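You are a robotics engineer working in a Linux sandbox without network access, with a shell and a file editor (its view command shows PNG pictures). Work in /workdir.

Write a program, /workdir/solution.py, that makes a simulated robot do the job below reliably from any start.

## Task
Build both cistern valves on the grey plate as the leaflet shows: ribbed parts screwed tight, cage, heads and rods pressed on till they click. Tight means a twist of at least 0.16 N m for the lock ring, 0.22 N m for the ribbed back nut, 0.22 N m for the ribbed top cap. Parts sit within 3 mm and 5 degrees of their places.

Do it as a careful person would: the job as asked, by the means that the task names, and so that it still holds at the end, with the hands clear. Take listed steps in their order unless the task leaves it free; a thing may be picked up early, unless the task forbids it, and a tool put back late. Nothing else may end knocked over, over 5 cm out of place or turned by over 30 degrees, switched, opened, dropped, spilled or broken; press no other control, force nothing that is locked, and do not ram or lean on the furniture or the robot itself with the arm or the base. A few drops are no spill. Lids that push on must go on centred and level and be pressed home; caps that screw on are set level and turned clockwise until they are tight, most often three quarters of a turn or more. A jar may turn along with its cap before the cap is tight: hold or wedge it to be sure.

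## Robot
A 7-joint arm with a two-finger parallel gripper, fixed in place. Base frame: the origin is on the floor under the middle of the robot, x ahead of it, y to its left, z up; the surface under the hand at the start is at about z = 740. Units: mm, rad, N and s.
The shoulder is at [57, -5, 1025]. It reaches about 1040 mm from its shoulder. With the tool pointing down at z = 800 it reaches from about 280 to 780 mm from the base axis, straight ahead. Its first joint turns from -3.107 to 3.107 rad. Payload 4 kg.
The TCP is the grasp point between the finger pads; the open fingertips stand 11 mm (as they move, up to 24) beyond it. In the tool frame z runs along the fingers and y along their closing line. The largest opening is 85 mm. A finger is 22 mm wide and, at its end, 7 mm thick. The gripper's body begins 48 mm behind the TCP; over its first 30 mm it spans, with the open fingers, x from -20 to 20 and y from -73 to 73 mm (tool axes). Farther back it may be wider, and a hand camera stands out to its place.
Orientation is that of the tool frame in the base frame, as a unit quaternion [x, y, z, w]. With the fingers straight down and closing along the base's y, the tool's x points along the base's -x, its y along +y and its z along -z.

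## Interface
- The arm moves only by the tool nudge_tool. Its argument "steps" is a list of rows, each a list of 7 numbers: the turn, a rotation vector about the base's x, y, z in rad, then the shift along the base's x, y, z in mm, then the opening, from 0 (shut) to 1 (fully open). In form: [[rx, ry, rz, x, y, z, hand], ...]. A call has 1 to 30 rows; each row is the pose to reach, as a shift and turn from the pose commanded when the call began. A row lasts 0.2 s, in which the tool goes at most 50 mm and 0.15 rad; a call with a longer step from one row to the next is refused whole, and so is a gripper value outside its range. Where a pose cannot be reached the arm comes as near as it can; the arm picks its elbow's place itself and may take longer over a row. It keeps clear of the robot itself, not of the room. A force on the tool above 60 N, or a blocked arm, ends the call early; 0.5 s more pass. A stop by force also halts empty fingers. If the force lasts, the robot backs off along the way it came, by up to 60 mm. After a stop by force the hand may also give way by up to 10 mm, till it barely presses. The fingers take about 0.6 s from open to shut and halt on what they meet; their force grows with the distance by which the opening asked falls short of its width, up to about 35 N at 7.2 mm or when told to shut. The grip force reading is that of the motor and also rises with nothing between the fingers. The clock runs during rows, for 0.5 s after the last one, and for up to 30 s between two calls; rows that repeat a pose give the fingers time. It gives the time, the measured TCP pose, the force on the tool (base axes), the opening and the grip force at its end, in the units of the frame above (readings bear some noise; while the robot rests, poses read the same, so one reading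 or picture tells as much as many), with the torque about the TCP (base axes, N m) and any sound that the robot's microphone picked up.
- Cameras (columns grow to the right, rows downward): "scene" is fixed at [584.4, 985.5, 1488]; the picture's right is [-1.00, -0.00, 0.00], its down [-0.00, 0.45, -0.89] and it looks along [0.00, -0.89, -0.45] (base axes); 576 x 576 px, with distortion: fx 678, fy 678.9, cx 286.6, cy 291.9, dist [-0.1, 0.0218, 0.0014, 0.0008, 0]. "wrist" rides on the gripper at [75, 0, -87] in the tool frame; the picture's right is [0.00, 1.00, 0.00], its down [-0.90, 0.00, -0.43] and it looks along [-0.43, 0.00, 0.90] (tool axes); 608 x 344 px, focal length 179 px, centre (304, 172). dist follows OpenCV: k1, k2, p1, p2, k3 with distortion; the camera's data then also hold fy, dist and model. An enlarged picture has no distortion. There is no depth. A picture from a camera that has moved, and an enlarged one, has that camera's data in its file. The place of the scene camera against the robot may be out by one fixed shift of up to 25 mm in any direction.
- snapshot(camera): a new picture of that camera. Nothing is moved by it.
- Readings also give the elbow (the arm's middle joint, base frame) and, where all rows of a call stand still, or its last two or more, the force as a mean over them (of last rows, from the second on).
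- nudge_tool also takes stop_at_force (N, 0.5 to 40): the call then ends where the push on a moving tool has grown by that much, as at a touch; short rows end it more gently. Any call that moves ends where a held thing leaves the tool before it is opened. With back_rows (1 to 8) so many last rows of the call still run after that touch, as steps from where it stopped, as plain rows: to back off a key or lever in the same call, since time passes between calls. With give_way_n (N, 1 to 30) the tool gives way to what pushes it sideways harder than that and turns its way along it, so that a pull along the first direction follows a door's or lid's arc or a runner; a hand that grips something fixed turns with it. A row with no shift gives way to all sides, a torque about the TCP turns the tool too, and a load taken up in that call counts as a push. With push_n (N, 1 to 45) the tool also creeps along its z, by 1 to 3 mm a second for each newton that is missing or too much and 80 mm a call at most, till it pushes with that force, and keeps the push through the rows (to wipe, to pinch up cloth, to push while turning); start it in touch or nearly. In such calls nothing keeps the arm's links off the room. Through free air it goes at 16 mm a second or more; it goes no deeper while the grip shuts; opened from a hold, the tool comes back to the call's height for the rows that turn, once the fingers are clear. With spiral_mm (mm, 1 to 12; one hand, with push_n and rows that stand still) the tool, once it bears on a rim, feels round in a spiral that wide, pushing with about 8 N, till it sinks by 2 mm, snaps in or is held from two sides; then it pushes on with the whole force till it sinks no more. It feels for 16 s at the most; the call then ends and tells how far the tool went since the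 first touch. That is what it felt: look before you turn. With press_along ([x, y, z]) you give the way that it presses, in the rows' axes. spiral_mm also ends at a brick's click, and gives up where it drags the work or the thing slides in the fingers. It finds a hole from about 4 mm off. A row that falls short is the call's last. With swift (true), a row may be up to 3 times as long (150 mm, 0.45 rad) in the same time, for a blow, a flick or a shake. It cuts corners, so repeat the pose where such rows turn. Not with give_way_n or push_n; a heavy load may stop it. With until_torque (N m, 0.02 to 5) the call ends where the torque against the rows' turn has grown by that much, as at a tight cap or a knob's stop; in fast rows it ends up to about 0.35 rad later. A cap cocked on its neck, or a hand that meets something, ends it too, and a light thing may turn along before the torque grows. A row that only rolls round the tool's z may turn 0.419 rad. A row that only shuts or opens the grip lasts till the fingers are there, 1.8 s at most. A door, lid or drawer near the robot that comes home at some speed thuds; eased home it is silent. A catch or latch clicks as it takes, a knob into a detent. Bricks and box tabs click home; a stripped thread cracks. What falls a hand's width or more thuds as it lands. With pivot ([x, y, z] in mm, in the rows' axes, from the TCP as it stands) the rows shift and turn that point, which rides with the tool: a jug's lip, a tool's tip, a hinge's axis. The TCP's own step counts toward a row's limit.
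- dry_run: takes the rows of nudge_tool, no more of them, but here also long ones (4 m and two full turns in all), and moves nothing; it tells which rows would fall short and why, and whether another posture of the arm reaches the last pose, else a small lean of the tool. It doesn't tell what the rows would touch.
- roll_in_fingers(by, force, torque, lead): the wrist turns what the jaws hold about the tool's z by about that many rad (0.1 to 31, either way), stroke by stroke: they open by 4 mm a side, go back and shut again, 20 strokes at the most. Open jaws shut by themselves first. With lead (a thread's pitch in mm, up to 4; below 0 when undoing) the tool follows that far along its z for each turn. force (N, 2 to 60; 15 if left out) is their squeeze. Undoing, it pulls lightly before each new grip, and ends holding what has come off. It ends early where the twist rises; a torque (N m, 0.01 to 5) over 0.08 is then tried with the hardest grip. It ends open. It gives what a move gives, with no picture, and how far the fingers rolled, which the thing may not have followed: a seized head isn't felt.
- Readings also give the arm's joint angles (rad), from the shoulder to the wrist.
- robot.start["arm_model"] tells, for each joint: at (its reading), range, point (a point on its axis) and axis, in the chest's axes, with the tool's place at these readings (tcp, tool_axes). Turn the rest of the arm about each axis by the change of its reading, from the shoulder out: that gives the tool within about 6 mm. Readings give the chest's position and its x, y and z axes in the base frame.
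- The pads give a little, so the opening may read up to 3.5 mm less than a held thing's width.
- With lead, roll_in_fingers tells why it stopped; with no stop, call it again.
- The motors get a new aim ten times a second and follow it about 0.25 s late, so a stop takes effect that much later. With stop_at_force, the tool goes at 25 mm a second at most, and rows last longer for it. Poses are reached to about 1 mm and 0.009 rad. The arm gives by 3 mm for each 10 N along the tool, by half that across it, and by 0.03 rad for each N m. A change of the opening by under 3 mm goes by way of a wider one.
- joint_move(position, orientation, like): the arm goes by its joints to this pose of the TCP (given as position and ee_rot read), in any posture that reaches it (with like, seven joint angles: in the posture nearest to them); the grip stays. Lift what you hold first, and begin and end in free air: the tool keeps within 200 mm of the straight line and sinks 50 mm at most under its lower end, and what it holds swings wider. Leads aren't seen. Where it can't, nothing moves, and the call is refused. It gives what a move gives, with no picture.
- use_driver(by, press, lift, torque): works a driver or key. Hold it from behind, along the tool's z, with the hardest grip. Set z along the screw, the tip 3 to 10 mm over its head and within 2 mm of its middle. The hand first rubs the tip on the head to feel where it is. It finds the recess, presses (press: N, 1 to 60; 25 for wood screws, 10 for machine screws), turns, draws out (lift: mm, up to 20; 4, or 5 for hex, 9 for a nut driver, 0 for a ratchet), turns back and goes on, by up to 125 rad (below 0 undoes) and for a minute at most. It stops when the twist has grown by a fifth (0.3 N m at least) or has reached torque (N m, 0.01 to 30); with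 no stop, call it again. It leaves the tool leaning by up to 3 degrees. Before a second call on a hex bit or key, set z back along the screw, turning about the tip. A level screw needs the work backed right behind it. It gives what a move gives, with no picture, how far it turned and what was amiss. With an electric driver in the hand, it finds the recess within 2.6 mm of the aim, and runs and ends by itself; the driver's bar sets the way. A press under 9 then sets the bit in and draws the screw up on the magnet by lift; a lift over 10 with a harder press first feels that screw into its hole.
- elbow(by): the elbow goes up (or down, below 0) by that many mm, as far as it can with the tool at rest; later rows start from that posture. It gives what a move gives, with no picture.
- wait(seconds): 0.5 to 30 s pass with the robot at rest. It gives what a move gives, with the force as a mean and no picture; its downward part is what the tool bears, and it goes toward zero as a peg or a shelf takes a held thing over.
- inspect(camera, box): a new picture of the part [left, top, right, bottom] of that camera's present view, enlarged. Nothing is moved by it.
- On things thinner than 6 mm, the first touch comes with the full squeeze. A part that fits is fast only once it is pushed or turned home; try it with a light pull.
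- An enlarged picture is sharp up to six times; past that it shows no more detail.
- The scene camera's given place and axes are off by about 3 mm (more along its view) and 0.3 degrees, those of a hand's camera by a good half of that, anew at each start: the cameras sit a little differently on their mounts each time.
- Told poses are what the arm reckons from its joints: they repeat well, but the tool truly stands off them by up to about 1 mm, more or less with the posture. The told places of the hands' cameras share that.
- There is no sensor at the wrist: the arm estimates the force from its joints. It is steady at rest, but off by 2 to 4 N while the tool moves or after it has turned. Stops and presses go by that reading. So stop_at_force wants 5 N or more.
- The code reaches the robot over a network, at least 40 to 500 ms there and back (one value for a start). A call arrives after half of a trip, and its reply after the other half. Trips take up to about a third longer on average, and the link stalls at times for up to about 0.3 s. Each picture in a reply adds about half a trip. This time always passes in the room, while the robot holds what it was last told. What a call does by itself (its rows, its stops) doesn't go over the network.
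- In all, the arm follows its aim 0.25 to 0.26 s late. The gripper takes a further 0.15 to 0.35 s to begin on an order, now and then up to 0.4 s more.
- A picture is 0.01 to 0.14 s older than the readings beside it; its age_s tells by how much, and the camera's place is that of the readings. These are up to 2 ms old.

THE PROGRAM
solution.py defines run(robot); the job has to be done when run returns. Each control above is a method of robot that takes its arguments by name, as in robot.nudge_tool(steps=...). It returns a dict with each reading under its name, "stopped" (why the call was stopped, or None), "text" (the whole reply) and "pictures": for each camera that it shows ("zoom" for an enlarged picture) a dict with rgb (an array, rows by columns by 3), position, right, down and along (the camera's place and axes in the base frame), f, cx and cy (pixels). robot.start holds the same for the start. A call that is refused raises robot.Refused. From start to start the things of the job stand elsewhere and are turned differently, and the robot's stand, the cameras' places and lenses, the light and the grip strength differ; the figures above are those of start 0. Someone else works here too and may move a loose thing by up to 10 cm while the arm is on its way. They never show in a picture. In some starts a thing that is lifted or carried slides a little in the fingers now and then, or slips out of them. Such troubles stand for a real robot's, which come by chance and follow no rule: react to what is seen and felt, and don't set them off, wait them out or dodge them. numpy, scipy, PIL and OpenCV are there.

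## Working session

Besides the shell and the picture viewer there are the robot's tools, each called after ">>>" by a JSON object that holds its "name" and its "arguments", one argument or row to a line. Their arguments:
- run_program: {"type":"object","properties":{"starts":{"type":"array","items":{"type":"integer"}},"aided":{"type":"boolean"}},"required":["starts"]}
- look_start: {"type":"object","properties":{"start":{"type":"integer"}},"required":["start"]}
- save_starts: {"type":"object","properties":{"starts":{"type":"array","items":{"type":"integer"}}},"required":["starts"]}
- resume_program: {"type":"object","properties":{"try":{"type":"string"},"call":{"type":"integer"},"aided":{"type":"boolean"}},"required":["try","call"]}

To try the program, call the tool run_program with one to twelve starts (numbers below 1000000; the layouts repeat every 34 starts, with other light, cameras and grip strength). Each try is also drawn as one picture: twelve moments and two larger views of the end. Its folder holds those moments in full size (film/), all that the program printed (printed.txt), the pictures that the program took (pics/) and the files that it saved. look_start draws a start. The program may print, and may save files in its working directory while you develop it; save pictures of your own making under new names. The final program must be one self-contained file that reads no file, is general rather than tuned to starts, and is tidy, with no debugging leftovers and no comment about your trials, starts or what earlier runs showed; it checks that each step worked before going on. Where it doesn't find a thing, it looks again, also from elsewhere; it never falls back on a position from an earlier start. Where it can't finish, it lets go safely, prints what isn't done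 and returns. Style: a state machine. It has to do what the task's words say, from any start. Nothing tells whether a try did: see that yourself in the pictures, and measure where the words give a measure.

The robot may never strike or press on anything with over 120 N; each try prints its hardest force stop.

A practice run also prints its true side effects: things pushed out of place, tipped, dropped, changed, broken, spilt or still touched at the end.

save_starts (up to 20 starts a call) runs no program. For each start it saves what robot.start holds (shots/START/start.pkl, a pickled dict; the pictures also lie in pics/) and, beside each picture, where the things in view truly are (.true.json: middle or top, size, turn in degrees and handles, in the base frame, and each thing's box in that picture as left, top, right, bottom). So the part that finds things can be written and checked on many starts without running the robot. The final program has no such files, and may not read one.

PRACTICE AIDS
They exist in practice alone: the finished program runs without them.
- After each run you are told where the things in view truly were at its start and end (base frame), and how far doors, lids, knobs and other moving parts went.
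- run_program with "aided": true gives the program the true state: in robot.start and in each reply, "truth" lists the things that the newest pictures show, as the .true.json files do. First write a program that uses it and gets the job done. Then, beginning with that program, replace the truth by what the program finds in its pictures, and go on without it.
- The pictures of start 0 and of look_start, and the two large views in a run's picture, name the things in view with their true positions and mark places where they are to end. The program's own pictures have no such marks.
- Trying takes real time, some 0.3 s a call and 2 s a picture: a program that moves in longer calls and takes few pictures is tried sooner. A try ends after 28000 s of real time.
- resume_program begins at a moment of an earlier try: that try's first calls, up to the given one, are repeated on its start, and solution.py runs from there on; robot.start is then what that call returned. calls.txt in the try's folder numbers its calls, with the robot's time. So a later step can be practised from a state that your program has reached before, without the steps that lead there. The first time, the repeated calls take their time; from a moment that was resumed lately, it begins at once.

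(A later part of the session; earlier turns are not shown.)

```bash
cd /workdir && cat tmp/L tmp/mont.py tmp/tr.py tmp/sv.py; ls runs; ls runs/008_start6 | head -150 | tr '\n' ' '; tmp/L 008_start6 0 130 200
```

```text
#!/bin/bash
# L run from to
awk -v a=$2 -v b=$3 '$1>=a && $1<=b' /workdir/runs/$1*/log.txt | grep -v 'time_s: \|travel level' | sed -e "s/'//g" -e 's/0\.0,/0,/g' -e 's/, /,/g' -e 's/stopped in row \([0-9]*\): the force on the tool changed by as much as was asked[^{]*/STOP\1 /' -e 's/stop_at_force/saf/' -e 's/: /:/g'| cut -c1-${4:-230}
import sys
from PIL import Image
def mont(fs,out,cols=2,scale=1.0):
    ims=[Image.open(f).convert('RGB') for f in fs]
    ims=[i.resize((int(i.width*scale),int(i.height*scale)),Image.LANCZOS) for i in ims]
    w=max(i.width for i in ims);h=max(i.height for i in ims)
    rows=(len(ims)+cols-1)//cols
    M=Image.new('RGB',(w*cols,h*rows))
    for k,i in enumerate(ims): M.paste(i,((k%cols)*w,(k//cols)*h))
    M.save(out)
if __name__=='__main__':
    mont(sys.argv[4:],sys.argv[1],int(sys.argv[2]),float(sys.argv[3]))
import pickle,json,numpy as np
def truth(s):
    t={}
    for c in('scene','wrist'):
        for x in json.load(open(f'/workdir/shots/{s}/pics/000_{c}.true.json'))['things']: t[x['name']]=x
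    return t
def start(s): return pickle.load(open(f'/workdir/shots/{s}/start.pkl','rb'))
import pickle,sys,time,glob
for f in ('1_model','2_vision'): exec(open(f'/workdir/src/{f}.py').read())
from tr import truth,start
from rect import sheet
np.set_printoptions(suppress=True,precision=2,linewidth=200)
def load(s):
    tab=table_colour(start(s)['pictures']['wrist']['rgb'])
    return [View(z,Pose(z['tcp'],z['R']),85,tab,np.zeros(6)) for z in pickle.load(open(f'/workdir/runs/006_start{s}/shots.pkl','rb'))]
if __name__=='__main__':
    res={};ims=[]
    for s in (1,4,6,8,10,13,17,19):
        t=time.time();T=truth(s);V=load(s);pl=Plan(V)
        ims.append((np.stack([pl.share('white',0),pl.bare*.5,pl.share('wood',20)],-1)*255).astype(np.uint8))
        for p in valve_set()+[Part('seat','white',SEAT,'')]:
            c=pl.candidates(p)
            P=T[p.name]['centre'] if p.name in T else c[0][1].p
            good=[x[0] for x in c if apart(x[1].p,P)<6]; bad=[x[0] for x in c if apart(x[1].p,P)>=6]
            res.setdefault(p.name,[]).append('%.2f/%.2f'%(max(good+[0]),max(bad+[0])))
        print(s,P,round(time.time()-t),end='; ')
    print()
    for n in res: print('%-16s'%n,*res[n])
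    sheet([cv2.resize(i,None,fx=.8,fy=.8,interpolation=cv2.INTER_AREA) for i in ims],'a.png',1540)
001_start0
003_start0
004_start0
005_start0
006_start1
006_start10
006_start13
006_start17
006_start19
006_start4
006_start6
006_start8
007_start6
008_start6
010_start108
010_start40
010_start6
010_start74
011_start40
012_start40
013_start40
014_start40
015_start74
016_start74
017_start40
018_start74
019_start74
020_start74
021_start74
022_start74
023_start40
024_start40
025_start40
026_start74
calls.txt film film.png log.txt pics printed.txt solution.py state0061.gz state0078.gz state0093.gz state0108.gz state0196.gz state0212.gz state0228.gz state0244.gz state0258.gz state0275.gz state0292.gz state0310.gz state0326.gz state0345.gz state0368.gz state0385.gz state0402.gz v0043_cal120.jpg v0043_cal152.jpg v0043_cal344.jpg v0043_cal384.jpg v0043_cal536.jpg v0043_cal568.jpg v0043_cal728.jpg v0043_cal960.jpg v0066_locate.jpg v0073_held.jpg v0078_placed.jpg v0081_locate.jpg v0088_held.jpg v0093_placed.jpg v0096_locate.jpg v0103_held.jpg v0108_placed.jpg v0114_wind.jpg v0119_wind.jpg v0124_wind.jpg v0129_wind.jpg v0134_wind.jpg v0139_wind.jpg v0144_wind.jpg v0149_wind.jpg v0154_wind.jpg v0159_wind.jpg v0164_wind.jpg v0169_wind.jpg v0174_wind.jpg v0179_wind.jpg v0184_wind.jpg v0189_wind.jpg v0194_wind.jpg v0200_locate.jpg v0207_held.jpg v0212_placed.jpg v0215_locate.jpg v0222_held.jpg v0228_placed.jpg v0232_locate.jpg v0239_held.jpg v0244_placed.jpg v0247_locate.jpg v0253_held.jpg v0258_placed.jpg v0262_locate.jpg v0269_held.jpg v0275_placed.jpg v0279_locate.jpg v0286_held.jpg v0292_placed.jpg v0296_locate.jpg v0303_held.jpg v0310_placed.jpg v0314_locate.jpg v0321_held.jpg v0326_placed.jpg v0330_locate.jpg v0337_held.jpg v0345_placed.jpg v0349_locate.jpg v0356_held.jpg v0368_placed.jpg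 v0372_locate.jpg v0379_held.jpg v0385_placed.jpg v0389_locate.jpg v0396_held.jpg v0402_placed.jpg v0406_locate.jpg v0414_held.jpg v0420_placed.jpg views.pkl 2   > wait {seconds:0.5} [276.5,-367.9,1066.7] F [0.44,-0.3,0.04] T [0.05,0.05,-0.04] w 85.20 q3,6,7 [0,1.4,-2.1] t 1.90  
3   > joint {} [429.7,-420.4,1099.8] F [2.5,-1.3,1.5] T [0.12,0.21,-0.05] w 85.20 q3,6,7 [-0.01,1.25,0.0] t 9.20  
5   > joint {} [559.8,-252.4,1100.1] F [2.0,-0.7,0.0] T [0.21,0.14,-0.04] w 85.20 q3,6,7 [0,1.25,-0.0] t 12.00  
7   > joint {} [617.6,-49.3,1100.5] F [2.5,-1.0,-0.3] T [0.09,0.18,-0.04] w 85.20 q3,6,7 [0,1.24,0.01] t 15.00  
9   > joint {} [596.7,161.8,1100.5] F [3.0,0.6,1.3] T [0.02,0.31,-0.04] w 85.20 q3,6,7 [-0.01,1.24,-0.0] t 17.80  
11   > joint {} [443.1,114.7,1100.2] F [3.0,-0.5,1.0] T [0.14,0.38,-0.13] w 85.20 q3,6,7 [-0.02,1.44,0.0] t 20.30  
13   > joint {} [458.0,-36.1,1099.8] F [2.1,-1.6,0.9] T [0.33,0.17,0.05] w 85.20 q3,6,7 [0.01,1.45,0.01] t 23.10  
15   > joint {} [416.8,-180.8,1099.6] F [2.3,-0.4,1.9] T [0.25,0.33,-0.04] w 85.20 q3,6,7 [0.01,1.45,0.01] t 26.00  
17   > joint {} [324.2,-300.7,1099.6] F [1.9,-0.1,1.3] T [0.11,0.25,0.05] w 85.20 q3,6,7 [-0.01,1.45,0.01] t 29.00  
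19   > joint {} [247.6,-528.0,1099.7] F [1.3,-0.3,0.6] T [0.03,0.02,-0.04] w 85.20 q3,6,7 [0.02,1.25,0.01] t 31.90  
21   > joint {} [38.0,-560,1099.6] F [1.7,-0.7,2.0] T [0.36,0.37,0.08] w 85.20 q3,6,7 [0.02,1.24,0.01] t 34.80  
23   > joint {} [45.3,-399.3,1100.0] F [2.0,-1.6,0.5] T [0.24,0.24,-0.25] w 85.20 q3,6,7 [0.05,1.44,0.01] t 37.20  
25   > joint {} [194.6,-376.7,1099.9] F [1.6,-0.1,1.4] T [0,0.21,-0.1] w 85.20 q3,6,7 [0.02,1.45,0.01] t 40.00  
26 found yellow float [ 462.53 -250.49  740.  ] 0.80
26 found lock ring [759.65  30.5  740.  ] 0.74
26 found blue float [ 198.7  -673.69  740.  ] 0.73
26 found flush seal [ 739.36 -166.9   740.  ] 0.73
26 found diaphragm plug [ 350.81 -304.96  740.  ] 0.69
26 found ribbed top cap [ 300.39 -571.52  740.  ] 0.68
26 found overflow pipe [ 672.82 -351.27  740.  ] 0.68
26 found weight ring [ 431.26 -180.18  740.  ] 0.66
26 found rubber washer [ 288.66 -399.96  740.  ] 0.66
26 found inlet head [ 384.35 -461.05  740.  ] 0.65
26 found ribbed back nut [ 563.63 -435.21  740.  ] 0.63
26 found rod head [598.96  29.27 740.  ] 0.58
26 found green push rod [ 292.65 -257.43  740.  ] 0.57
26 found orange push rod [ 325.51 -448.14  740.  ] 0.57
26 found valve cage [ 562.87 -177.47  740.  ] 0.55
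26 found inlet filter [ 142.02 -434.05  740.  ] 0.46
27   > nudge {n:1,last:[0,0,0,0,0,0,1.0]} [194.1,-376.9,1099.8] F [2.4,0.1,1.33] T [0.1,0.31,-0.01] w 85.20 q3,6,7 [0.02,1.45,0.01] t 53.10  
28   > joint {} [571.3,-281.6,919.9] F [1.1,0.2,0.3] T [0.02,0.22,0.01] w 85.20 q3,6,7 [0.06,1.24,-2.27] t 60.90  
30   > joint {} [571.9,-281.4,989.8] F [2.1,-1.5,0.7] T [0.29,0.22,-0.03] w 85.20 q3,6,7 [0.01,1.42,-0.8] t 67.00  
32   > joint {} [571.3,-281.3,920.1] F [2.4,-1.1,1.8] T [0.29,0.23,-0.1] w 85.20 q3,6,7 [-0.01,1.24,0.8] t 73.40  
34   > joint {} [571.6,-281.0,990.1] F [2.7,-0.1,2.2] T [0.2,0.37,-0.04] w 85.20 q3,6,7 [-0.04,1.42,2.28] t 79.50  
36   > joint {} [495.6,-354.9,914.5] F [0.4,-0.9,0.9] T [0.21,0.07,-0.01] w 85.20 q3,6,7 [-0.01,1.17,2.3] t 82.20  
38   > joint {} [496.3,-354.7,915.1] F [2.6,-0.1,1.4] T [0.22,0.33,-0.17] w 85.20 q3,6,7 [0,1.18,0.81] t 88.20  
40   > joint {} [496.5,-354.4,914.9] F [1.2,-0.4,1.5] T [0.17,0.21,-0.05] w 85.20 q3,6,7 [0.03,1.18,-0.79] t 94.60  
42   > joint {} [496.4,-354.7,914.9] F [-0.7,0,0.3] T [0.06,-0.05,0.07] w 85.20 q3,6,7 [0.03,1.17,-2.28] t 100.70  
43 cal [ 0.44 -0.9   2.02] [-0.12  0.02  0.  ] [ 565.36 -283.34  740.  ] [ 491.26 -357.61  740.  ] 104.91 {flush:array([ 571.69,-281.45, 740.  ]),fill:array([ 496.31,-354.55, 740.  ])} [0.7,0.75,0.68,
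44   > nudge {n:1,last:[0,0,0,0,0,0,0.0]} [496.3,-354.8,914.9] F [-0.12,0.36,0.65] T [0.02,0.1,0.06] w 0.00 q3,6,7 [0.03,1.17,-2.28] t 104.70  
45   > joint {} [491.4,-357.2,920.8] F [2.1,-0.7,1.1] T [0.2,0.31,-0.09] w 0.00 q3,6,7 [0.01,1.19,0.01] t 112.40  
46   > nudge {n:5,last:[0,0,0,0,0,-15.0,0.0]} [491.4,-357.2,905.8] F [1.7,-1.2,0.8] T [0.34,0.23,-0.1] w 0.00 q3,6,7 [0.01,1.15,0.01] t 114.40  
47   > nudge {saf:6,n:27,last:[0,0,0,0,0,-20,0.0]} [491.2,-357.4,899.1] F [0.5,0.9,2.4] T [-0.13,0.09,0.04] w 0.00 q3,6,7 [0.01,1.13,0.01] t 118.20 STOP14 {stopped in row 14:"the force on the tool cha
47 TOUCH 132 134.90 [0.5 0.9 2.4]
48   > nudge {n:3,last:[0,0,0,0,0,30,0.0]} [490.9,-357.2,929.1] F [0,-0.3,-1.0] T [0.03,-0.07,0.03] w 0.00 q3,6,7 [0.02,1.21,0.01] t 119.70  
49   > nudge {n:1,last:[0,0,0,0,0,0,0.0]} [491.0,-357.2,928.9] F [0.17,-0.27,-0.63] T [0.03,-0.12,0.04] w 0.00 q3,6,7 [0.02,1.21,0.01] t 120.80  
50   > joint {} [565.7,-282.7,893.2] F [0.4,0.6,-0.7] T [-0.24,0.04,0.03] w 0.00 q3,6,7 [0.01,1.16,0.01] t 122.50  
51   > nudge {n:3,last:[0,0,0,0,0,-20,0.0]} [565.1,-283.0,872.5] F [1.1,-1.1,0.7] T [0.04,0.15,0.11] w 0.00 q3,6,7 [0.01,1.11,0.01] t 124.00  
52   > nudge {n:5,last:[0,0,0,0,0,-15.0,0.0]} [565.2,-283.2,858.0] F [0.4,0.7,0.8] T [-0.17,0.09,0.17] w 0.00 q3,6,7 [0.01,1.08,0.01] t 126.00  
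53   > nudge {saf:6,n:27,last:[0,0,0,0,0,-20,0.0]} [565.3,-283.3,849.1] F [-1.4,-0.3,1.3] T [0.09,-0.18,0.03] w 0.00 q3,6,7 [0.01,1.06,0.01] t 130.30 STOP17 {stopped in row 17:"the force on the tool c
53 TOUCH 84 84.90 [-1.4 -0.3  1.3]
54   > nudge {n:3,last:[0,0,0,0,0,30,0.0]} [565.5,-283.5,878.7] F [-0.5,-1.1,0.7] T [0.15,-0.23,0.07] w 0.00 q3,6,7 [0.01,1.13,0.01] t 131.80  
55   > nudge {n:1,last:[0,0,0,0,0,0,0.0]} [565.4,-283.4,878.4] F [-0.27,-0.7,1.14] T [0.07,-0.24,0.07] w 0.00 q3,6,7 [0.01,1.13,0.01] t 132.90  
56   > nudge {n:2,last:[0,0,0,0,0,21.9,0.0]} [565.3,-283.3,901.5] F [-0.3,-0.6,1.3] T [0.01,-0.15,-0.06] w 0.00 q3,6,7 [0.02,1.18,0.01] t 134.40  
57   > joint {} [561.2,-223.2,901.1] F [-0.6,-1.4,1.3] T [0.17,-0.28,0.01] w 0.00 q3,6,7 [-0.01,1.11,-0.0] t 136.10  
58   > nudge {n:7,last:[0,0,0,0,0,-100,0.0]} [566.9,-227.5,831.2] F [-7.0,-2.1,45.3] T [1.33,-0.11,0.15] w 0.00 q3,6,7 [-0.03,0.92,0.03] t 138.40  
59   > nudge {n:5,last:[0,0,0,0,0,-15.0,0.0]} [570.8,-228.7,829.0] F [0.7,-1.4,-0.1] T [0,0.12,-0.11] w 0.00 q3,6,7 [-0.04,0.92,0.05] t 140.20 stopped in row 5:the force on the tool passed its limit a
60   > nudge {saf:6,n:27,last:[0,0,0,0,0,-20,0.0]} [570.8,-229.8,810.0] F [-0.6,0.5,-2.3] T [-0.04,-0.13,0.02] w 0.00 q3,6,7 [-0.04,0.87,0.05] t 146.50  {stops so far:1,the hardest at 64 N}
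60 TOUCH 12 45.80 [-0.6  0.5 -2.3]
61   > nudge {n:3,last:[0,0,0,0,0,30,0.0]} [571.0,-229.8,840.7] F [-0.7,-0.4,0.2] T [0.08,-0.12,0.15] w 0.00 q3,6,7 [-0.04,0.94,0.04] t 148.10  {stops so far:1,the hardest at 64 N}
61 ===== rubber washer
61 grasp 0.00 (50,(np.float64(2.6645352591003757e-15),np.float64(0.0),30.0))
62   > nudge {n:4,last:[0,0,0,0,0,77.68,0.0]} [570.7,-229.6,918.1] F [0,1.0,-1.2] T [0,0.07,0.02] w 0.00 q3,6,7 [-0.03,1.13,0.04] t 152.00  {stops so far:1,the hardest at 64 N}
63   > joint {} [287.9,-400.5,916.9] F [0.1,1.6,0.2] T [-0.08,-0.04,0.11] w 0.00 q3,6,7 [0.01,0.99,0.01] t 154.60  {stops so far:1,the hardest at 64 N}
64   > nudge {n:7,last:[0,0,0,0,0,-100,0.0]} [288.7,-399.6,816.4] F [-1.5,1.0,0.2] T [0.05,-0.31,-0.06] w 0.00 q3,6,7 [0.02,0.72,0.01] t 157.00  {stops so far:1,the hardest at 64 N}
65   > nudge {n:1,last:[0,0,0,0,0,0,0.59]} [288.7,-399.7,816.7] F [-1.3,0.87,0.0] T [0.06,-0.23,-0.07] w 49.60 q3,6,7 [0.02,0.72,0.01] t 158.70  {stops so far:1,the hardest at 64 N}
66 locate [ 288.56 -398.99  740.  ] [-0.1   0.97  0.  ] 0.73
67   > nudge {n:4,last:[0,0,0,-0.1,0.97,-37.0,0.59]} [288.3,-399.2,779.3] F [-0.6,1.2,0.2] T [0.02,-0.15,0.09] w 49.60 q3,6,7 [0.02,0.62,0.02] t 161.30  {stops so far:1,the hardest at 64 N}
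68   > nudge {saf:8,n:4,last:[0,0,0,0,0,-14.3,0.59]} [288.8,-399.1,765.3] F [0.2,-1.1,-0.9] T [-0.02,-0.04,-0.01] w 49.60 q3,6,7 [0.02,0.59,0.02] t 163.00  {stops so far:1,the hardest at 64 N}
69   > nudge {n:1,last:[0,0,0,0,0,0,0.0]} [288.9,-398.9,765.3] F [-0.28,-1.05,-0.8] T [0,-0.16,-0.02] w 33.10 q3,6,7 [0.02,0.59,0.02] t 164.80  {stops so far:1,the hardest at 64 N}
70   > nudge {n:4,last:[0,0,0,0,0,25.0,0.0]} [288.8,-399.2,790.1] F [-0.8,-1.6,-0.8] T [0.04,-0.15,-0.01] w 33.10 q3,6,7 [0.02,0.66,0.02] t 166.60  {stops so far:1,the hardest at 64 N}
70 place 10.10 4.96
71   > nudge {n:5,last:[0,0,0,0,0,100,0.0]} [288.6,-399.0,891.3] F [0.2,0,-1.2] T [-0.02,-0.02,-0.01] w 0.00 q3,6,7 [0.03,0.93,0.02] t 168.60  {stops so far:1,the hardest at 64 N}
72   > joint {} [288.5,-399.0,890.8] F [-0.4,-1.2,-0.5] T [0.15,-0.07,0.04] w 0.00 q3,6,7 [0.03,0.93,0.02] t 169.80 the held thing left the tool; the commanded pose is now the measured one {stops so f
73 held [-10.76  -0.49   0.02] 0.00 free [-10.76  -0.49   0.02] [0. 0. 0.] 0.00
74   > nudge {n:28,last:[-0,-0,0,207.96,31.69,14.5,0.0]} [496.6,-366.6,904.6] F [-0.7,-0.4,-2.4] T [0.02,-0.12,-0.05] w 0.00 q3,6,7 [0.04,1.17,-0.33] t 177.00  {stops so far:1,the hardest at 64 N}
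74 truth ([289.0,-399.0,744.0],foot,0,yaw,162.0,tilt,0,{})
75   > nudge {saf:7,n:25,last:[0,0,0,0,0,-71.62,0.0]} [497.0,-367.2,898.9] F [0.2,-0.9,2.2] T [0.25,0.16,-0.02] w 0.00 q3,6,7 [0.04,1.16,-0.33] t 179.00 STOP5 {stops so far:1,the hardest at 64 N,stopp
75 insert foot 133.60 entry 132 home 20
76   > nudge {n:1,last:[0,0,0,0,0,0,0.54]} [496.7,-367.0,898.8] F [0.02,-1.38,0.91] T [0.3,0.11,-0.03] w 45.60 q3,6,7 [0.04,1.15,-0.33] t 180.70  {stops so far:1,the hardest at 64 N}
77   > nudge {n:6,last:[0,0,0,0,0,70,0.54]} [496.2,-366.9,969.0] F [0.4,-0.4,2.0] T [-0.06,0.05,0.05] w 45.60 q3,6,7 [0.05,1.33,-0.33] t 182.90  {stops so far:1,the hardest at 64 N}
78 truth ([289.0,-399.0,744.0],foot,0,yaw,162.0,tilt,0,{})
78 ===== flush seal
78 grasp 0.21 (40,(np.float64(2.6645352591003757e-15),np.float64(0.0),np.float64(18.53076550367473)))
79   > joint {} [739.7,-166.7,822.6] F [-0.8,-1.2,0.5] T [0.21,-0.06,0.05] w 45.60 q3,6,7 [-0.01,1.4,-0.01] t 188.20  {stops so far:1,the hardest at 64 N}
80   > nudge {n:1,last:[0,0,0,0,0,0,0.47]} [739.4,-166.9,822.4] F [0.82,0.17,0.68] T [-0.03,0.28,0.05] w 39.60 q3,6,7 [-0.01,1.4,0.0] t 189.80  {stops so far:1,the hardest at 64 N}
81 locate [ 738.25 -167.13  740.  ] [-1.11 -0.23  0.  ] 0.76
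82   > nudge {n:4,last:[0,0,0,-1.11,-0.23,-37.0,0.47]} [738.4,-166.6,785.3] F [-0.2,-0.4,1.8] T [0.08,0.17,-0.04] w 39.60 q3,6,7 [-0.01,1.32,0.0] t 192.30  {stops so far:1,the hardest at 64 N}
83   > nudge {saf:8,n:5,last:[0,0,0,0,0,-15.8,0.47]} [738.4,-166.5,769.2] F [0.2,-0.8,0.2] T [-0.05,0.04,0.05] w 39.60 q3,6,7 [-0.01,1.28,0.0] t 194.20  {stops so far:1,the hardest at 64 N}
84   > nudge {n:1,last:[0,0,0,0,0,0,0.0]} [738.4,-166.5,769.4] F [0.95,-1.28,0.28] T [0.03,0.16,0.02] w 22.80 q3,6,7 [-0.01,1.28,0.0] t 196.00  {stops so far:1,the hardest at 64 N}
85   > nudge {n:4,last:[0,0,0,0,0,25.0,0.0]} [738.1,-166.9,794.9] F [-1.0,-0.5,-0.6] T [0.01,-0.39,0.06] w 22.80 q3,6,7 [-0.01,1.33,0.0] t 197.80  {stops so far:1,the hardest at 64 N}
85 place 9.09 5.47
86   > nudge {n:3,last:[0,0,0,0,0,40,0.0]} [738.0,-166.8,834.6] F [1.0,-0.5,-0.3] T [0.04,-0.08,0.0] w 22.80 q3,6,7 [-0.01,1.42,0.0] t 199.50  {stops so far:1,the hardest at 64 N}
87   > joint {} [565.7,-283.1,878.3] F [0.8,-0.6,-0.1] T [0.07,0.01,0.05] w 22.80 q3,6,7 [0.03,1.12,0.03] t 202.60  {stops so far:1,the hardest at 64 N}
88 held [ 0.52 -0.8   0.  ] 0.69 free [ 0.27 -0.81  0.4 ] [ 0.04 -0.17  0.06] 0.69
89   > nudge {n:4,last:[-0,-0,-0,-0.84,-0.45,-17.0,0.0]} [564.5,-283.9,861.6] F [0.8,-0.8,0.0] T [0.09,0.03,0.06] w 22.80 q3,6,7 [0.03,1.08,0.03] t 205.10  {stops so far:1,the hardest at 64 N}
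89 truth ([565.0,-284.0,839.0],foot,92.0,yaw,-140,tilt,0,{})
90   > nudge {saf:7,n:26,last:[0,0,0,0,0,-72.2,0.0]} [564.9,-283.1,801.3] F [-1.0,0.4,0.0] T [0.01,-0.29,0.04] w 22.80 q3,6,7 [0.03,0.94,0.03] t 210.80 STOP23 {stops so far:1,the hardest at 64 N,stopp
90 insert foot 31.90 entry 84 home 32
91   > nudge {n:1,last:[0,0,0,0,0,0,0.42]} [564.9,-283.1,801.2] F [-0.65,0.43,-0.18] T [-0.05,-0.23,0.04] w 36.80 q3,6,7 [0.03,0.94,0.03] t 212.30  {stops so far:1,the hardest at 64 N}
92   > nudge {n:7,last:[0,0,0,0,0,82.7,0.42]} [565.0,-283.6,884.1] F [1.2,0.4,0.4] T [-0.11,0.05,0.03] w 36.80 q3,6,7 [0.03,1.13,0.03] t 214.60  {stops so far:1,the hardest at 64 N}
93 truth ([565.0,-283.0,779.0],foot,32.0,yaw,-140,tilt,0,{})
93 ===== ribbed back nut
93 grasp 0.00 (50,(np.float64(2.6645352591003757e-15),np.float64(0.0),30.0))
94   > joint {} [563.7,-435.4,823.2] F [-0.9,-0.9,-0.1] T [0.01,-0.12,0.01] w 36.80 q3,6,7 [0.02,1.26,0.01] t 219.50  {stops so far:1,the hardest at 64 N}
95   > nudge {n:1,last:[0,0,0,0,0,0,0.59]} [563.8,-435.1,823.7] F [-1.43,-0.57,-0.53] T [-0.01,-0.25,0.01] w 49.60 q3,6,7 [0.02,1.26,0.01] t 221.00  {stops so far:1,the hardest at 64 N}
96 locate [ 562.5  -434.21  740.  ] [-1.13  1.    0.  ] 0.58
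97   > nudge {n:4,last:[0,0,0,-1.13,1.0,-37.0,0.59]} [562.9,-434.3,786.4] F [-0.5,0.4,0.3] T [-0.07,-0.19,0.1] w 49.60 q3,6,7 [0.02,1.18,0.01] t 223.40  {stops so far:1,the hardest at 64 N}
98   > nudge {saf:8,n:5,last:[0,0,0,0,0,-18.2,0.59]} [562.4,-434.5,768.0] F [0.5,-0.6,-0.9] T [0.07,0.17,0.07] w 49.60 q3,6,7 [0.02,1.15,0.01] t 225.40  {stops so far:1,the hardest at 64 N}
99   > nudge {n:1,last:[0,0,0,0,0,0,0.0]} [562.5,-434.6,768.5] F [0.49,-0.56,-0.66] T [0.11,0.14,0.05] w 34.80 q3,6,7 [0.02,1.15,0.01] t 227.50  {stops so far:1,the hardest at 64 N}
100   > nudge {n:4,last:[0,0,0,0,0,25.0,0.0]} [562.0,-434.6,793.5] F [0.2,-1.1,-0.8] T [0.2,-0.04,-0.02] w 34.80 q3,6,7 [0.02,1.19,0.01] t 229.20  {stops so far:1,the hardest at 64 N}
100 place 10.11 4.95
101   > nudge {n:6,last:[0,0,0,0,0,120,0.0]} [562.9,-434.0,913.8] F [0.5,-0.2,-0.8] T [-0.04,0.15,-0.12] w 34.80 q3,6,7 [0.03,1.48,0.01] t 231.40  {stops so far:1,the hardest at 64 N}
102   > joint {} [490.7,-358.2,925.5] F [1.2,-0.2,-1.1] T [-0.13,0.22,-0.15] w 34.80 q3,6,7 [0.02,1.2,-0.01] t 234.00  {stops so far:1,the hardest at 64 N}
103 held [ 0.4   0.25 -0.  ] 0.49 free [ 1.67  0.24 -1.31] [-0.12 -2.27  0.08] 0.58
104   > nudge {n:4,last:[0,0,-0,-0.14,0.45,-17.0,0.0]} [491.1,-357.3,908.8] F [0.2,-0.3,-0.9] T [-0.05,0.07,-0.08] w 34.80 q3,6,7 [0.02,1.16,-0.01] t 236.50  {stops so far:1,the hardest at 64 N}
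104 truth ([491.0,-357.0,888.0],foot,140,yaw,-166.0,tilt,0,{})
105   > nudge {saf:7,n:27,last:[0,0,0,0,0,-75.8,0.0]} [491.0,-357.6,832.3] F [1.2,-0.5,0.0] T [0.13,0.17,-0.12] w 34.80 q3,6,7 [0.02,0.98,-0.0] t 242.90  {stops so far:1,the hardest at 64 N}
105 insert foot 63.80 entry 132 home 29
106   > nudge {n:1,last:[0,0,0,0,0,0,0.54]} [491.1,-357.7,832.6] F [0.92,-0.73,0.34] T [0.16,0.14,-0.12] w 46.00 q3,6,7 [0.02,0.98,-0.0] t 244.40  {stops so far:1,the hardest at 64 N}
107   > nudge {n:8,last:[0,0,0,0,0,99.3,0.54]} [491.2,-357.6,932.9] F [0.6,0.1,0.2] T [0.14,0.1,0.0] w 46.00 q3,6,7 [0.03,1.22,-0.0] t 247.00  {stops so far:1,the hardest at 64 N}
108 truth ([491.0,-357.0,788.0],foot,40,yaw,-165.0,tilt,0,{})
108 stroke 2.52 0.42
109   > nudge {n:1,last:[0,0,0,0,0,0,0.59]} [491.1,-357.5,932.5] F [-0.27,-0.22,0.3] T [0.2,0.01,0.02] w 49.90 q3,6,7 [0.03,1.22,-0.0] t 251.40  {stops so far:1,the hardest at 64 N}
110   > joint {} [494.8,-381.4,924.3] F [2.0,-1.8,-0.3] T [0.35,0.23,-0.01] w 49.90 q3,6,7 [-0.37,2.05,2.52] t 259.90  {stops so far:1,the hardest at 64 N}
111   > nudge {n:2,last:[0,0,0,3.01,-2.64,0,0.59]} [496.7,-382.6,923.2] F [1.5,-0.1,0.7] T [0.11,0.04,0.04] w 49.90 q3,6,7 [-0.36,2.07,2.52] t 261.40  {stops so far:1,the hardest at 64 N}
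112   > nudge {saf:10,n:6,last:[0,0,0,0,0,-70,0.59]} [497.5,-383.9,854.3] F [0.4,0.2,-1.0] T [0.09,0.25,0.07] w 49.90 q3,6,7 [-0.31,1.88,2.56] t 265.40  {stops so far:1,the hardest at 64 N}
113   > nudge {saf:10,n:8,last:[0,0,0,-6.09,23.18,-43.88,0.59]} [491.4,-360,810.3] F [-0.2,-1.4,-0.7] T [0.17,0.15,0.06] w 49.90 q3,6,7 [-0.32,1.67,2.56] t 268.70  {stops so far:1,the hardest at 64 N}
114 truth ([491.0,-357.0,788.0],foot,40,yaw,-165.0,tilt,0,{}) est 40.00
115   > nudge {n:1,last:[0,0,0,0,0,0,0.0]} [492.2,-360,810.5] F [2.34,-1.32,-0.78] T [0.13,0.23,0.17] w 34.80 q3,6,7 [-0.32,1.67,2.56] t 271.50  {stops so far:1,the hardest at 64 N}
116   > nudge {push_n:6,until_torque:0.5,n:16,last:[-0,-0,-2.1,-4.9,4.98,0,0.0]} [488.5,-356.3,809.8] F [1.6,-1.6,6.1] T [-0.16,-0.18,0.07] w 34.80 q3,6,7 [-0.24,0.14,1.38] t 275.80  {stops so far:1,t
116 stroke 0 ok True dz -0.70 i 15
117   > nudge {n:1,last:[0,0,0,0,0,0,0.56]} [488.5,-356.2,809.7] F [0.22,-1.48,1.46] T [0.16,-0.09,0.15] w 48.00 q3,6,7 [-0.24,0.14,1.38] t 277.80  {stops so far:1,the hardest at 64 N}
118   > nudge {n:17,last:[0,0.01,2.1,3.79,-5.2,0.29,0.56]} [490,-360.1,805.3] F [-0.7,-0.7,0.2] T [-0.14,-0.04,-0.04] w 48.00 q3,6,7 [-0.37,1.67,2.53] t 282.20  {stops so far:1,the hardest at 64 N}
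119 truth ([491.0,-357.0,787.0],foot,39.0,yaw,75.0,tilt,0,{}) est 39.30
120   > nudge {n:1,last:[0,0,0,0,0,0,0.0]} [492.1,-360.1,808.0] F [1.68,-1.33,1.28] T [0.19,0.12,-0.05] w 34.00 q3,6,7 [-0.38,1.67,2.53] t 284.90  {stops so far:1,the hardest at 64 N}
121   > nudge {push_n:6,until_torque:0.5,n:16,last:[-0,-0,-2.1,-4.9,4.98,0,0.0]} [488.7,-356.4,807.3] F [0.7,-1.2,5.6] T [0.02,-0.35,0.25] w 34.00 q3,6,7 [-0.27,0.15,1.31] t 289.20  {stops so far:1,th
121 stroke 1 ok True dz -0.70 i 15
122   > nudge {n:1,last:[0,0,0,0,0,0,0.56]} [488.7,-356.4,807.4] F [-1.31,-1.76,-0.72] T [0.09,-0.13,0.23] w 48.00 q3,6,7 [-0.27,0.15,1.31] t 291.10  {stops so far:1,the hardest at 64 N}
123   > nudge {n:17,last:[-0,0,2.09,3.59,-5.1,2.09,0.56]} [489.5,-360.8,804.1] F [-1.1,0.6,0.0] T [-0.26,-0.19,0.14] w 48.00 q3,6,7 [-0.43,1.65,2.51] t 295.50  {stops so far:1,the hardest at 64 N}
124 truth ([491.0,-357.0,787.0],foot,39.0,yaw,-46.0,tilt,0,{}) est 38.60
125   > nudge {n:1,last:[0,0,0,0,0,0,0.0]} [492.4,-360.7,807.2] F [1.93,-0.45,1.76] T [-0.2,-0.24,0.04] w 34.00 q3,6,7 [-0.43,1.66,2.51] t 297.70  {stops so far:1,the hardest at 64 N}
126   > nudge {push_n:6,until_torque:0.5,n:16,last:[-0,-0,-2.1,-4.9,4.98,0,0.0]} [488.0,-356.4,806.4] F [2.8,-1.2,5.5] T [-0.11,-0.45,0.26] w 34.00 q3,6,7 [-0.28,0.13,1.23] t 302.00  {stops so far:1,t
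126 stroke 2 ok True dz -0.80 i 15
127   > nudge {n:1,last:[0,0,0,0,0,0,0.56]} [488.1,-356.3,806.4] F [-1.63,-1.63,-0.3] T [0,-0.34,0.26] w 48.00 q3,6,7 [-0.28,0.13,1.23] t 304.00  {stops so far:1,the hardest at 64 N}
128   > nudge {n:17,last:[0,-0,2.1,4.29,-5.1,2.19,0.56]} [488.1,-360.9,804.2] F [0,-0.5,-1.0] T [0.08,-0.03,0.05] w 48.00 q3,6,7 [-0.48,1.66,2.49] t 308.40  {stops so far:1,the hardest at 64 N}
129 truth ([491.0,-357.0,786.0],foot,38.0,yaw,-164.0,tilt,0,{}) est 37.80
130   > nudge {n:1,last:[0,0,0,0,0,0,0.0]} [492.3,-360.5,806.7] F [4.86,-0.45,1.51] T [-0.08,0,-0.08] w 34.80 q3,6,7 [-0.49,1.66,2.49] t 311.20  {stops so far:1,the hardest at 64 N}
```

View /workdir/runs/008_start6/film.png

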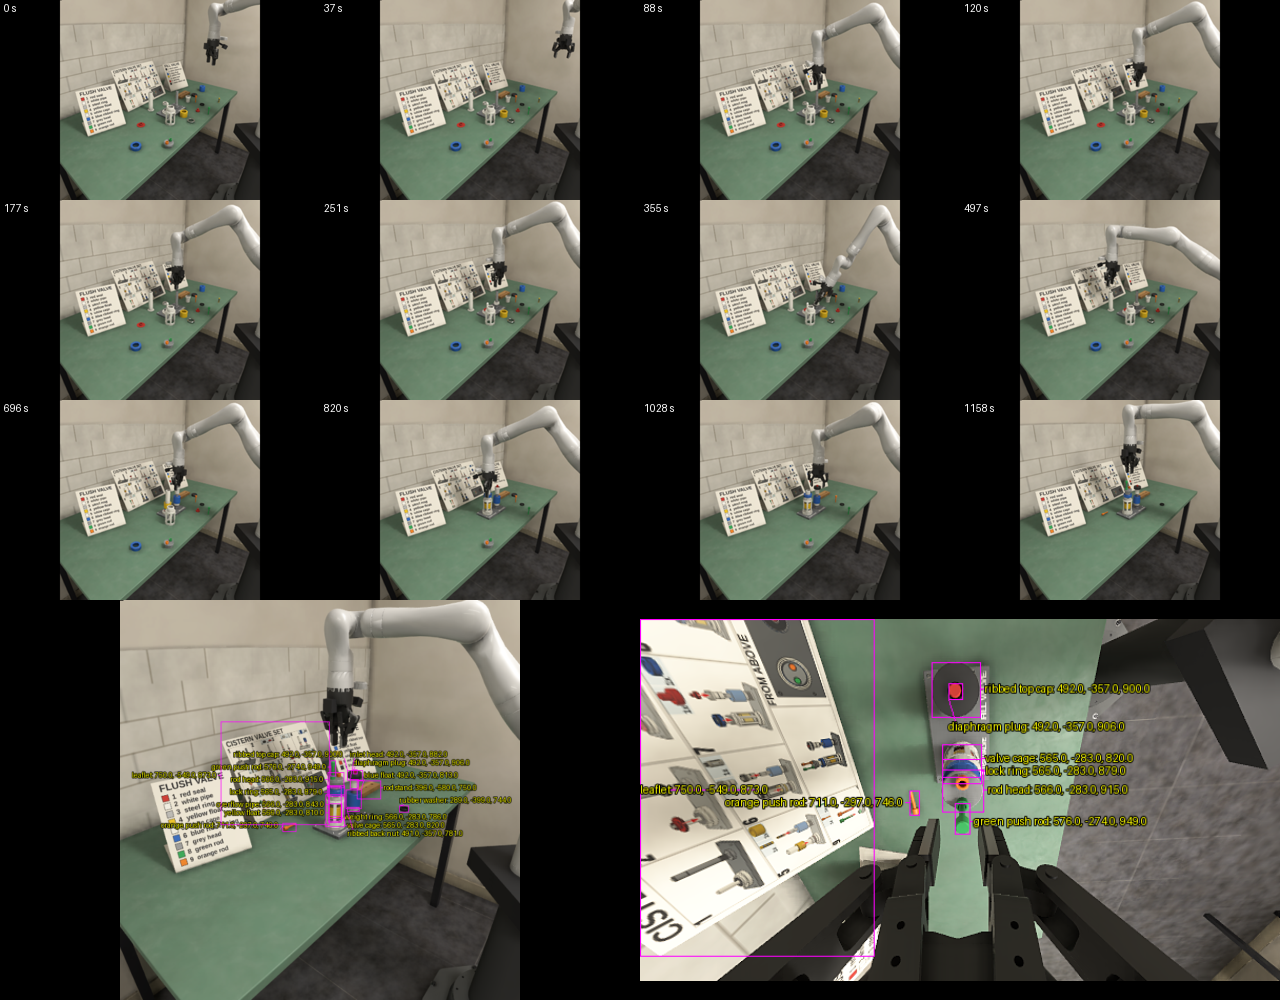

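```bash
cd /workdir && python3 tmp/mont.py tmp/a.png 4 0.72 runs/008_start6/v*_held.jpg && python3 tmp/mont.py tmp/b.png 4 0.72 runs/008_start6/v*_placed.jpg; tmp/L 008_start6 196 420 170 | grep -v '  > '
```

```text
196 ===== overflow pipe
196 grasp 3.28 (46,(np.float64(2.6645352591003757e-15),np.float64(0.1),30.0))
200 locate [ 672.05 -351.81  740.  ] [-0.77 -0.54  0.  ] 0.59
204 place 0.00 30.00
207 held [0.24 0.19 0.02] 0.44 free [-0.03 -0.01 -0.13] [ 0.16 -0.2   0.02] 0.46
208 truth ([565.0,-283.0,899.0],foot,92.0,yaw,99.0,tilt,0,{})
209 insert foot 36.00 entry 84 home 36
212 truth ([565.0,-282.0,844.0],foot,36.0,yaw,99.0,tilt,0,{})
212 ===== blue float
212 grasp 0.06 (66,(np.float64(2.6645352591003757e-15),np.float64(0.0),30.0))
215 locate [ 198.98 -672.73  740.  ] [0.28 0.96 0.  ] 0.75
219 place 2.15 10.37
222 held [ 0.21  1.12 -0.  ] 0.59 free [0.35 1.2  0.27] [-0.18  1.69  0.01] 0.57
223 truth ([491.0,-357.0,904.0],foot,140,yaw,171.0,tilt,0,{})
225 insert foot 49.20 entry 132 home 45
228 truth ([492.0,-357.0,813.0],foot,49.0,yaw,171.0,tilt,0,{})
228 ===== weight ring
228 grasp 0.00 (62,(np.float64(2.6645352591003757e-15),np.float64(0.0),np.float64(15.359702465121657)))
232 locate [ 431.   -180.42  740.  ] [-0.26 -0.25  0.  ] 0.58
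236 place 10.59 4.72
239 held [ 0.02  0.48 -0.  ] 0.59 free [-0.33  0.39  0.28] [ 0.45 -1.01  0.04] 0.61
240 truth ([566.0,-283.0,925.0],foot,179.0,yaw,-45.0,tilt,0,{})
241 insert foot 106.80 entry 171.00 home 40
244 truth ([565.0,-282.0,786.0],foot,40,yaw,-45.0,tilt,0,{})
244 ===== inlet filter
244 grasp 0.00 (27,(np.float64(2.6645352591003757e-15),np.float64(0.0),30.0))
247 locate [ 142.46 -433.35  740.  ] [0.44 0.71 0.  ] 0.66
251 place 16.51 2.15
253 held [-0.26  0.81  0.  ] 0.41 free [-4.95  0.39  9.29] [1.46 5.33 0.02] 0.47
254 truth ([491.0,-357.0,898.0],foot,140,yaw,-137.0,tilt,1,{})
255 insert foot 111.30 entry 132 home 100
258 truth ([492.0,-357.0,869.0],foot,111.0,yaw,-137.0,tilt,0,{})
258 ===== yellow float
258 grasp 0.57 (65,(np.float64(-1.1199999999999983),np.float64(0.0),np.float64(13.46727679261528)))
262 locate [ 462.07 -250.73  740.  ] [-0.46 -0.24  0.  ] 0.82
266 place 10.48 4.77
269 held [-1.02  0.11  0.  ] 0.68 free [-1.    0.19 -0.33] [-0.23 -0.53  0.02] 0.72
270 truth ([565.0,-284.0,937.0],foot,179.0,yaw,-103.0,tilt,0,{})
272 insert foot 89.50 entry 171.00 home 52
275 truth ([565.0,-283.0,810.0],foot,52.0,yaw,-106.0,tilt,0,{})
275 ===== inlet head
275 grasp 0.00 (53,(np.float64(2.6645352591003757e-15),np.float64(0.0),np.float64(18.566743526046512)))
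279 locate [ 383.56 -460.21  740.  ] [-0.79  0.84  0.  ] 0.54
283 place 0.01 15.42
286 held [-0.05  0.12  0.  ] 0.38 free [ 1.78  0.23 -2.27] [-0.08 -0.82  0.01] 0.53
287 truth ([491.0,-358.0,920.0],foot,156.0,yaw,173.0,tilt,0,{})
288 insert foot 122.30 entry 148.00 home 105
289 pressed foot 116.99 695,0.707,0.002,1.281,-0.003,1.148,0.019]
292 truth ([492.0,-357.0,882.0],foot,117.0,yaw,174.0,tilt,1,{})
292 ===== valve cage
292 grasp 0.00 (57,(np.float64(2.6645352591003757e-15),np.float64(0.0),np.float64(21.122871374235366)))
296 locate [ 562.06 -177.71  740.  ] [-0.81 -0.24  0.  ] 0.53
300 place 3.31 9.26
303 held [ 0.52 -0.05  0.  ] 0.29 free [0.21 0.33 0.14] [-0.25 -0.14 -0.  ] 0.30
304 truth ([565.0,-283.0,975.0],foot,179.0,yaw,-158.0,tilt,0,{})
306 insert foot 24.20 entry 171.00 home 22
307 pressed foot 20.51 
310 truth ([566.0,-283.0,820.0],foot,24.0,yaw,-159.0,tilt,0,{})
310 ===== diaphragm plug
310 grasp 0.00 (28,(np.float64(2.6645352591003757e-15),np.float64(0.0),30.0))
314 locate [ 350.26 -304.52  740.  ] [-0.55  0.44  0.  ] 0.79
318 place 48.08 -6.76
321 held [-0.37  0.1   0.  ] 0.78 free [-1.54  0.15  4.55] [-0.55  9.13  0.13] 0.75
322 truth ([491.0,-358.0,925.0],foot,174.0,yaw,-163.0,tilt,0,{})
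323 insert foot 155.10 entry 166.00 home 144
326 truth ([491.0,-357.0,907.0],foot,155.0,yaw,-163.0,tilt,0,{})
326 ===== lock ring
326 grasp 0.21 (68,(np.float64(2.6645352591003757e-15),np.float64(0.0),30.0))
330 locate [758.86  29.2  740.  ] [-0.79 -1.3   0.  ] 0.69
334 place 1.59 11.07
337 held [ 0.61  0.03 -0.  ] 0.63 free [ 0.55  0.06 -0.01] [-0.17 -0.73  0.01] 0.65
338 truth ([565.0,-283.0,928.0],foot,179.0,yaw,50,tilt,0,{})
339 insert foot 129.30 entry 171.00 home 118
340 truth ([566.0,-283.0,879.0],foot,129.0,yaw,50,tilt,0,{})
342 truth ([565.0,-284.0,879.0],foot,129.0,yaw,49.0,tilt,0,{})
345 truth ([565.0,-283.0,879.0],foot,129.0,yaw,49.0,tilt,0,{})
345 ===== ribbed top cap
345 grasp 0.04 (64,(np.float64(0.1400000000000028),np.float64(0.0),np.float64(17.153492095183488)))
349 locate [ 299.97 -570.44  740.  ] [-0.41  1.08  0.  ] 0.26
353 place 1.88 10.69
356 held [-0.16  1.42  0.  ] 0.31 free [-0.17  1.46 -0.14] [-0.14 -0.51  0.01] 0.31
357 truth ([491.0,-356.0,935.0],foot,186.0,yaw,-11.0,tilt,0,{})
358 insert foot 159.50 entry 178.00 home 140
359 truth ([491.0,-357.0,908.0],foot,159.0,yaw,-11.0,tilt,0,{})
361 truth ([491.0,-357.0,903.0],foot,154.0,yaw,21.0,tilt,1,{})
363 truth ([491.0,-357.0,901.0],foot,152.0,yaw,53.0,tilt,1,{})
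365 truth ([492.0,-357.0,900.0],foot,152.0,yaw,86.0,tilt,1,{})
368 truth ([492.0,-357.0,900.0],foot,152.0,yaw,86.0,tilt,1,{})
368 ===== rod head
368 grasp 0.00 (65,(np.float64(2.6645352591003757e-15),np.float64(0.0),30.0))
372 locate [598.55  28.14 740.  ] [-0.41 -1.13  0.  ] 0.58
376 place 0.81 14.82
379 held [0.2  0.33 0.  ] 0.46 free [-1.11  0.75  1.41] [-1.24 -1.73  1.16] 0.51
380 truth ([565.0,-283.0,937.0],foot,179.0,yaw,-138.0,tilt,0,{})
381 insert foot 162.70 entry 171.00 home 156
382 pressed foot 157.00 
385 truth ([566.0,-283.0,915.0],foot,157.0,yaw,-139.0,tilt,0,{})
385 ===== green push rod
385 grasp 0.35 (30,(np.float64(2.6645352591003757e-15),np.float64(0.0),30.0))
389 locate [ 292.37 -257.15  740.  ] [-0.28  0.28  0.  ] 0.61
393 place 0.02 26.13
396 held [-0.33  0.38  0.  ] 0.53 free [-3.88  0.15  7.12] [0.72 3.5  0.01] 0.51
397 truth ([576.0,-274.0,969.0],foot,201.0,yaw,92.0,tilt,1,{})
398 insert foot 181.00 entry 193.00 home 180
399 pressed foot 180.11 
402 truth ([577.0,-274.0,949.0],foot,181.0,yaw,92.0,tilt,0,{})
402 ===== orange push rod
402 grasp 0.00 (30,(np.float64(2.6645352591003757e-15),np.float64(0.0),30.0))
406 locate [ 325.35 -447.58  740.  ] [-0.16  0.56  0.  ] 0.57
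410 place 0.61 14.36
414 held [ 0.14 -0.36  0.  ] 0.69 free [ 0.56 -0.32 -1.51] [-0.09 -1.06 -0.  ] 0.70
415 truth ([559.0,-293.0,969.0],foot,201.0,yaw,-171.0,tilt,0,{})
416 insert foot 193.00 entry 193.00 home 180
417 pressed foot 191.62 
420 truth ([729.0,-318.0,746.0],foot,-5.0,yaw,119.0,tilt,85,{})
```

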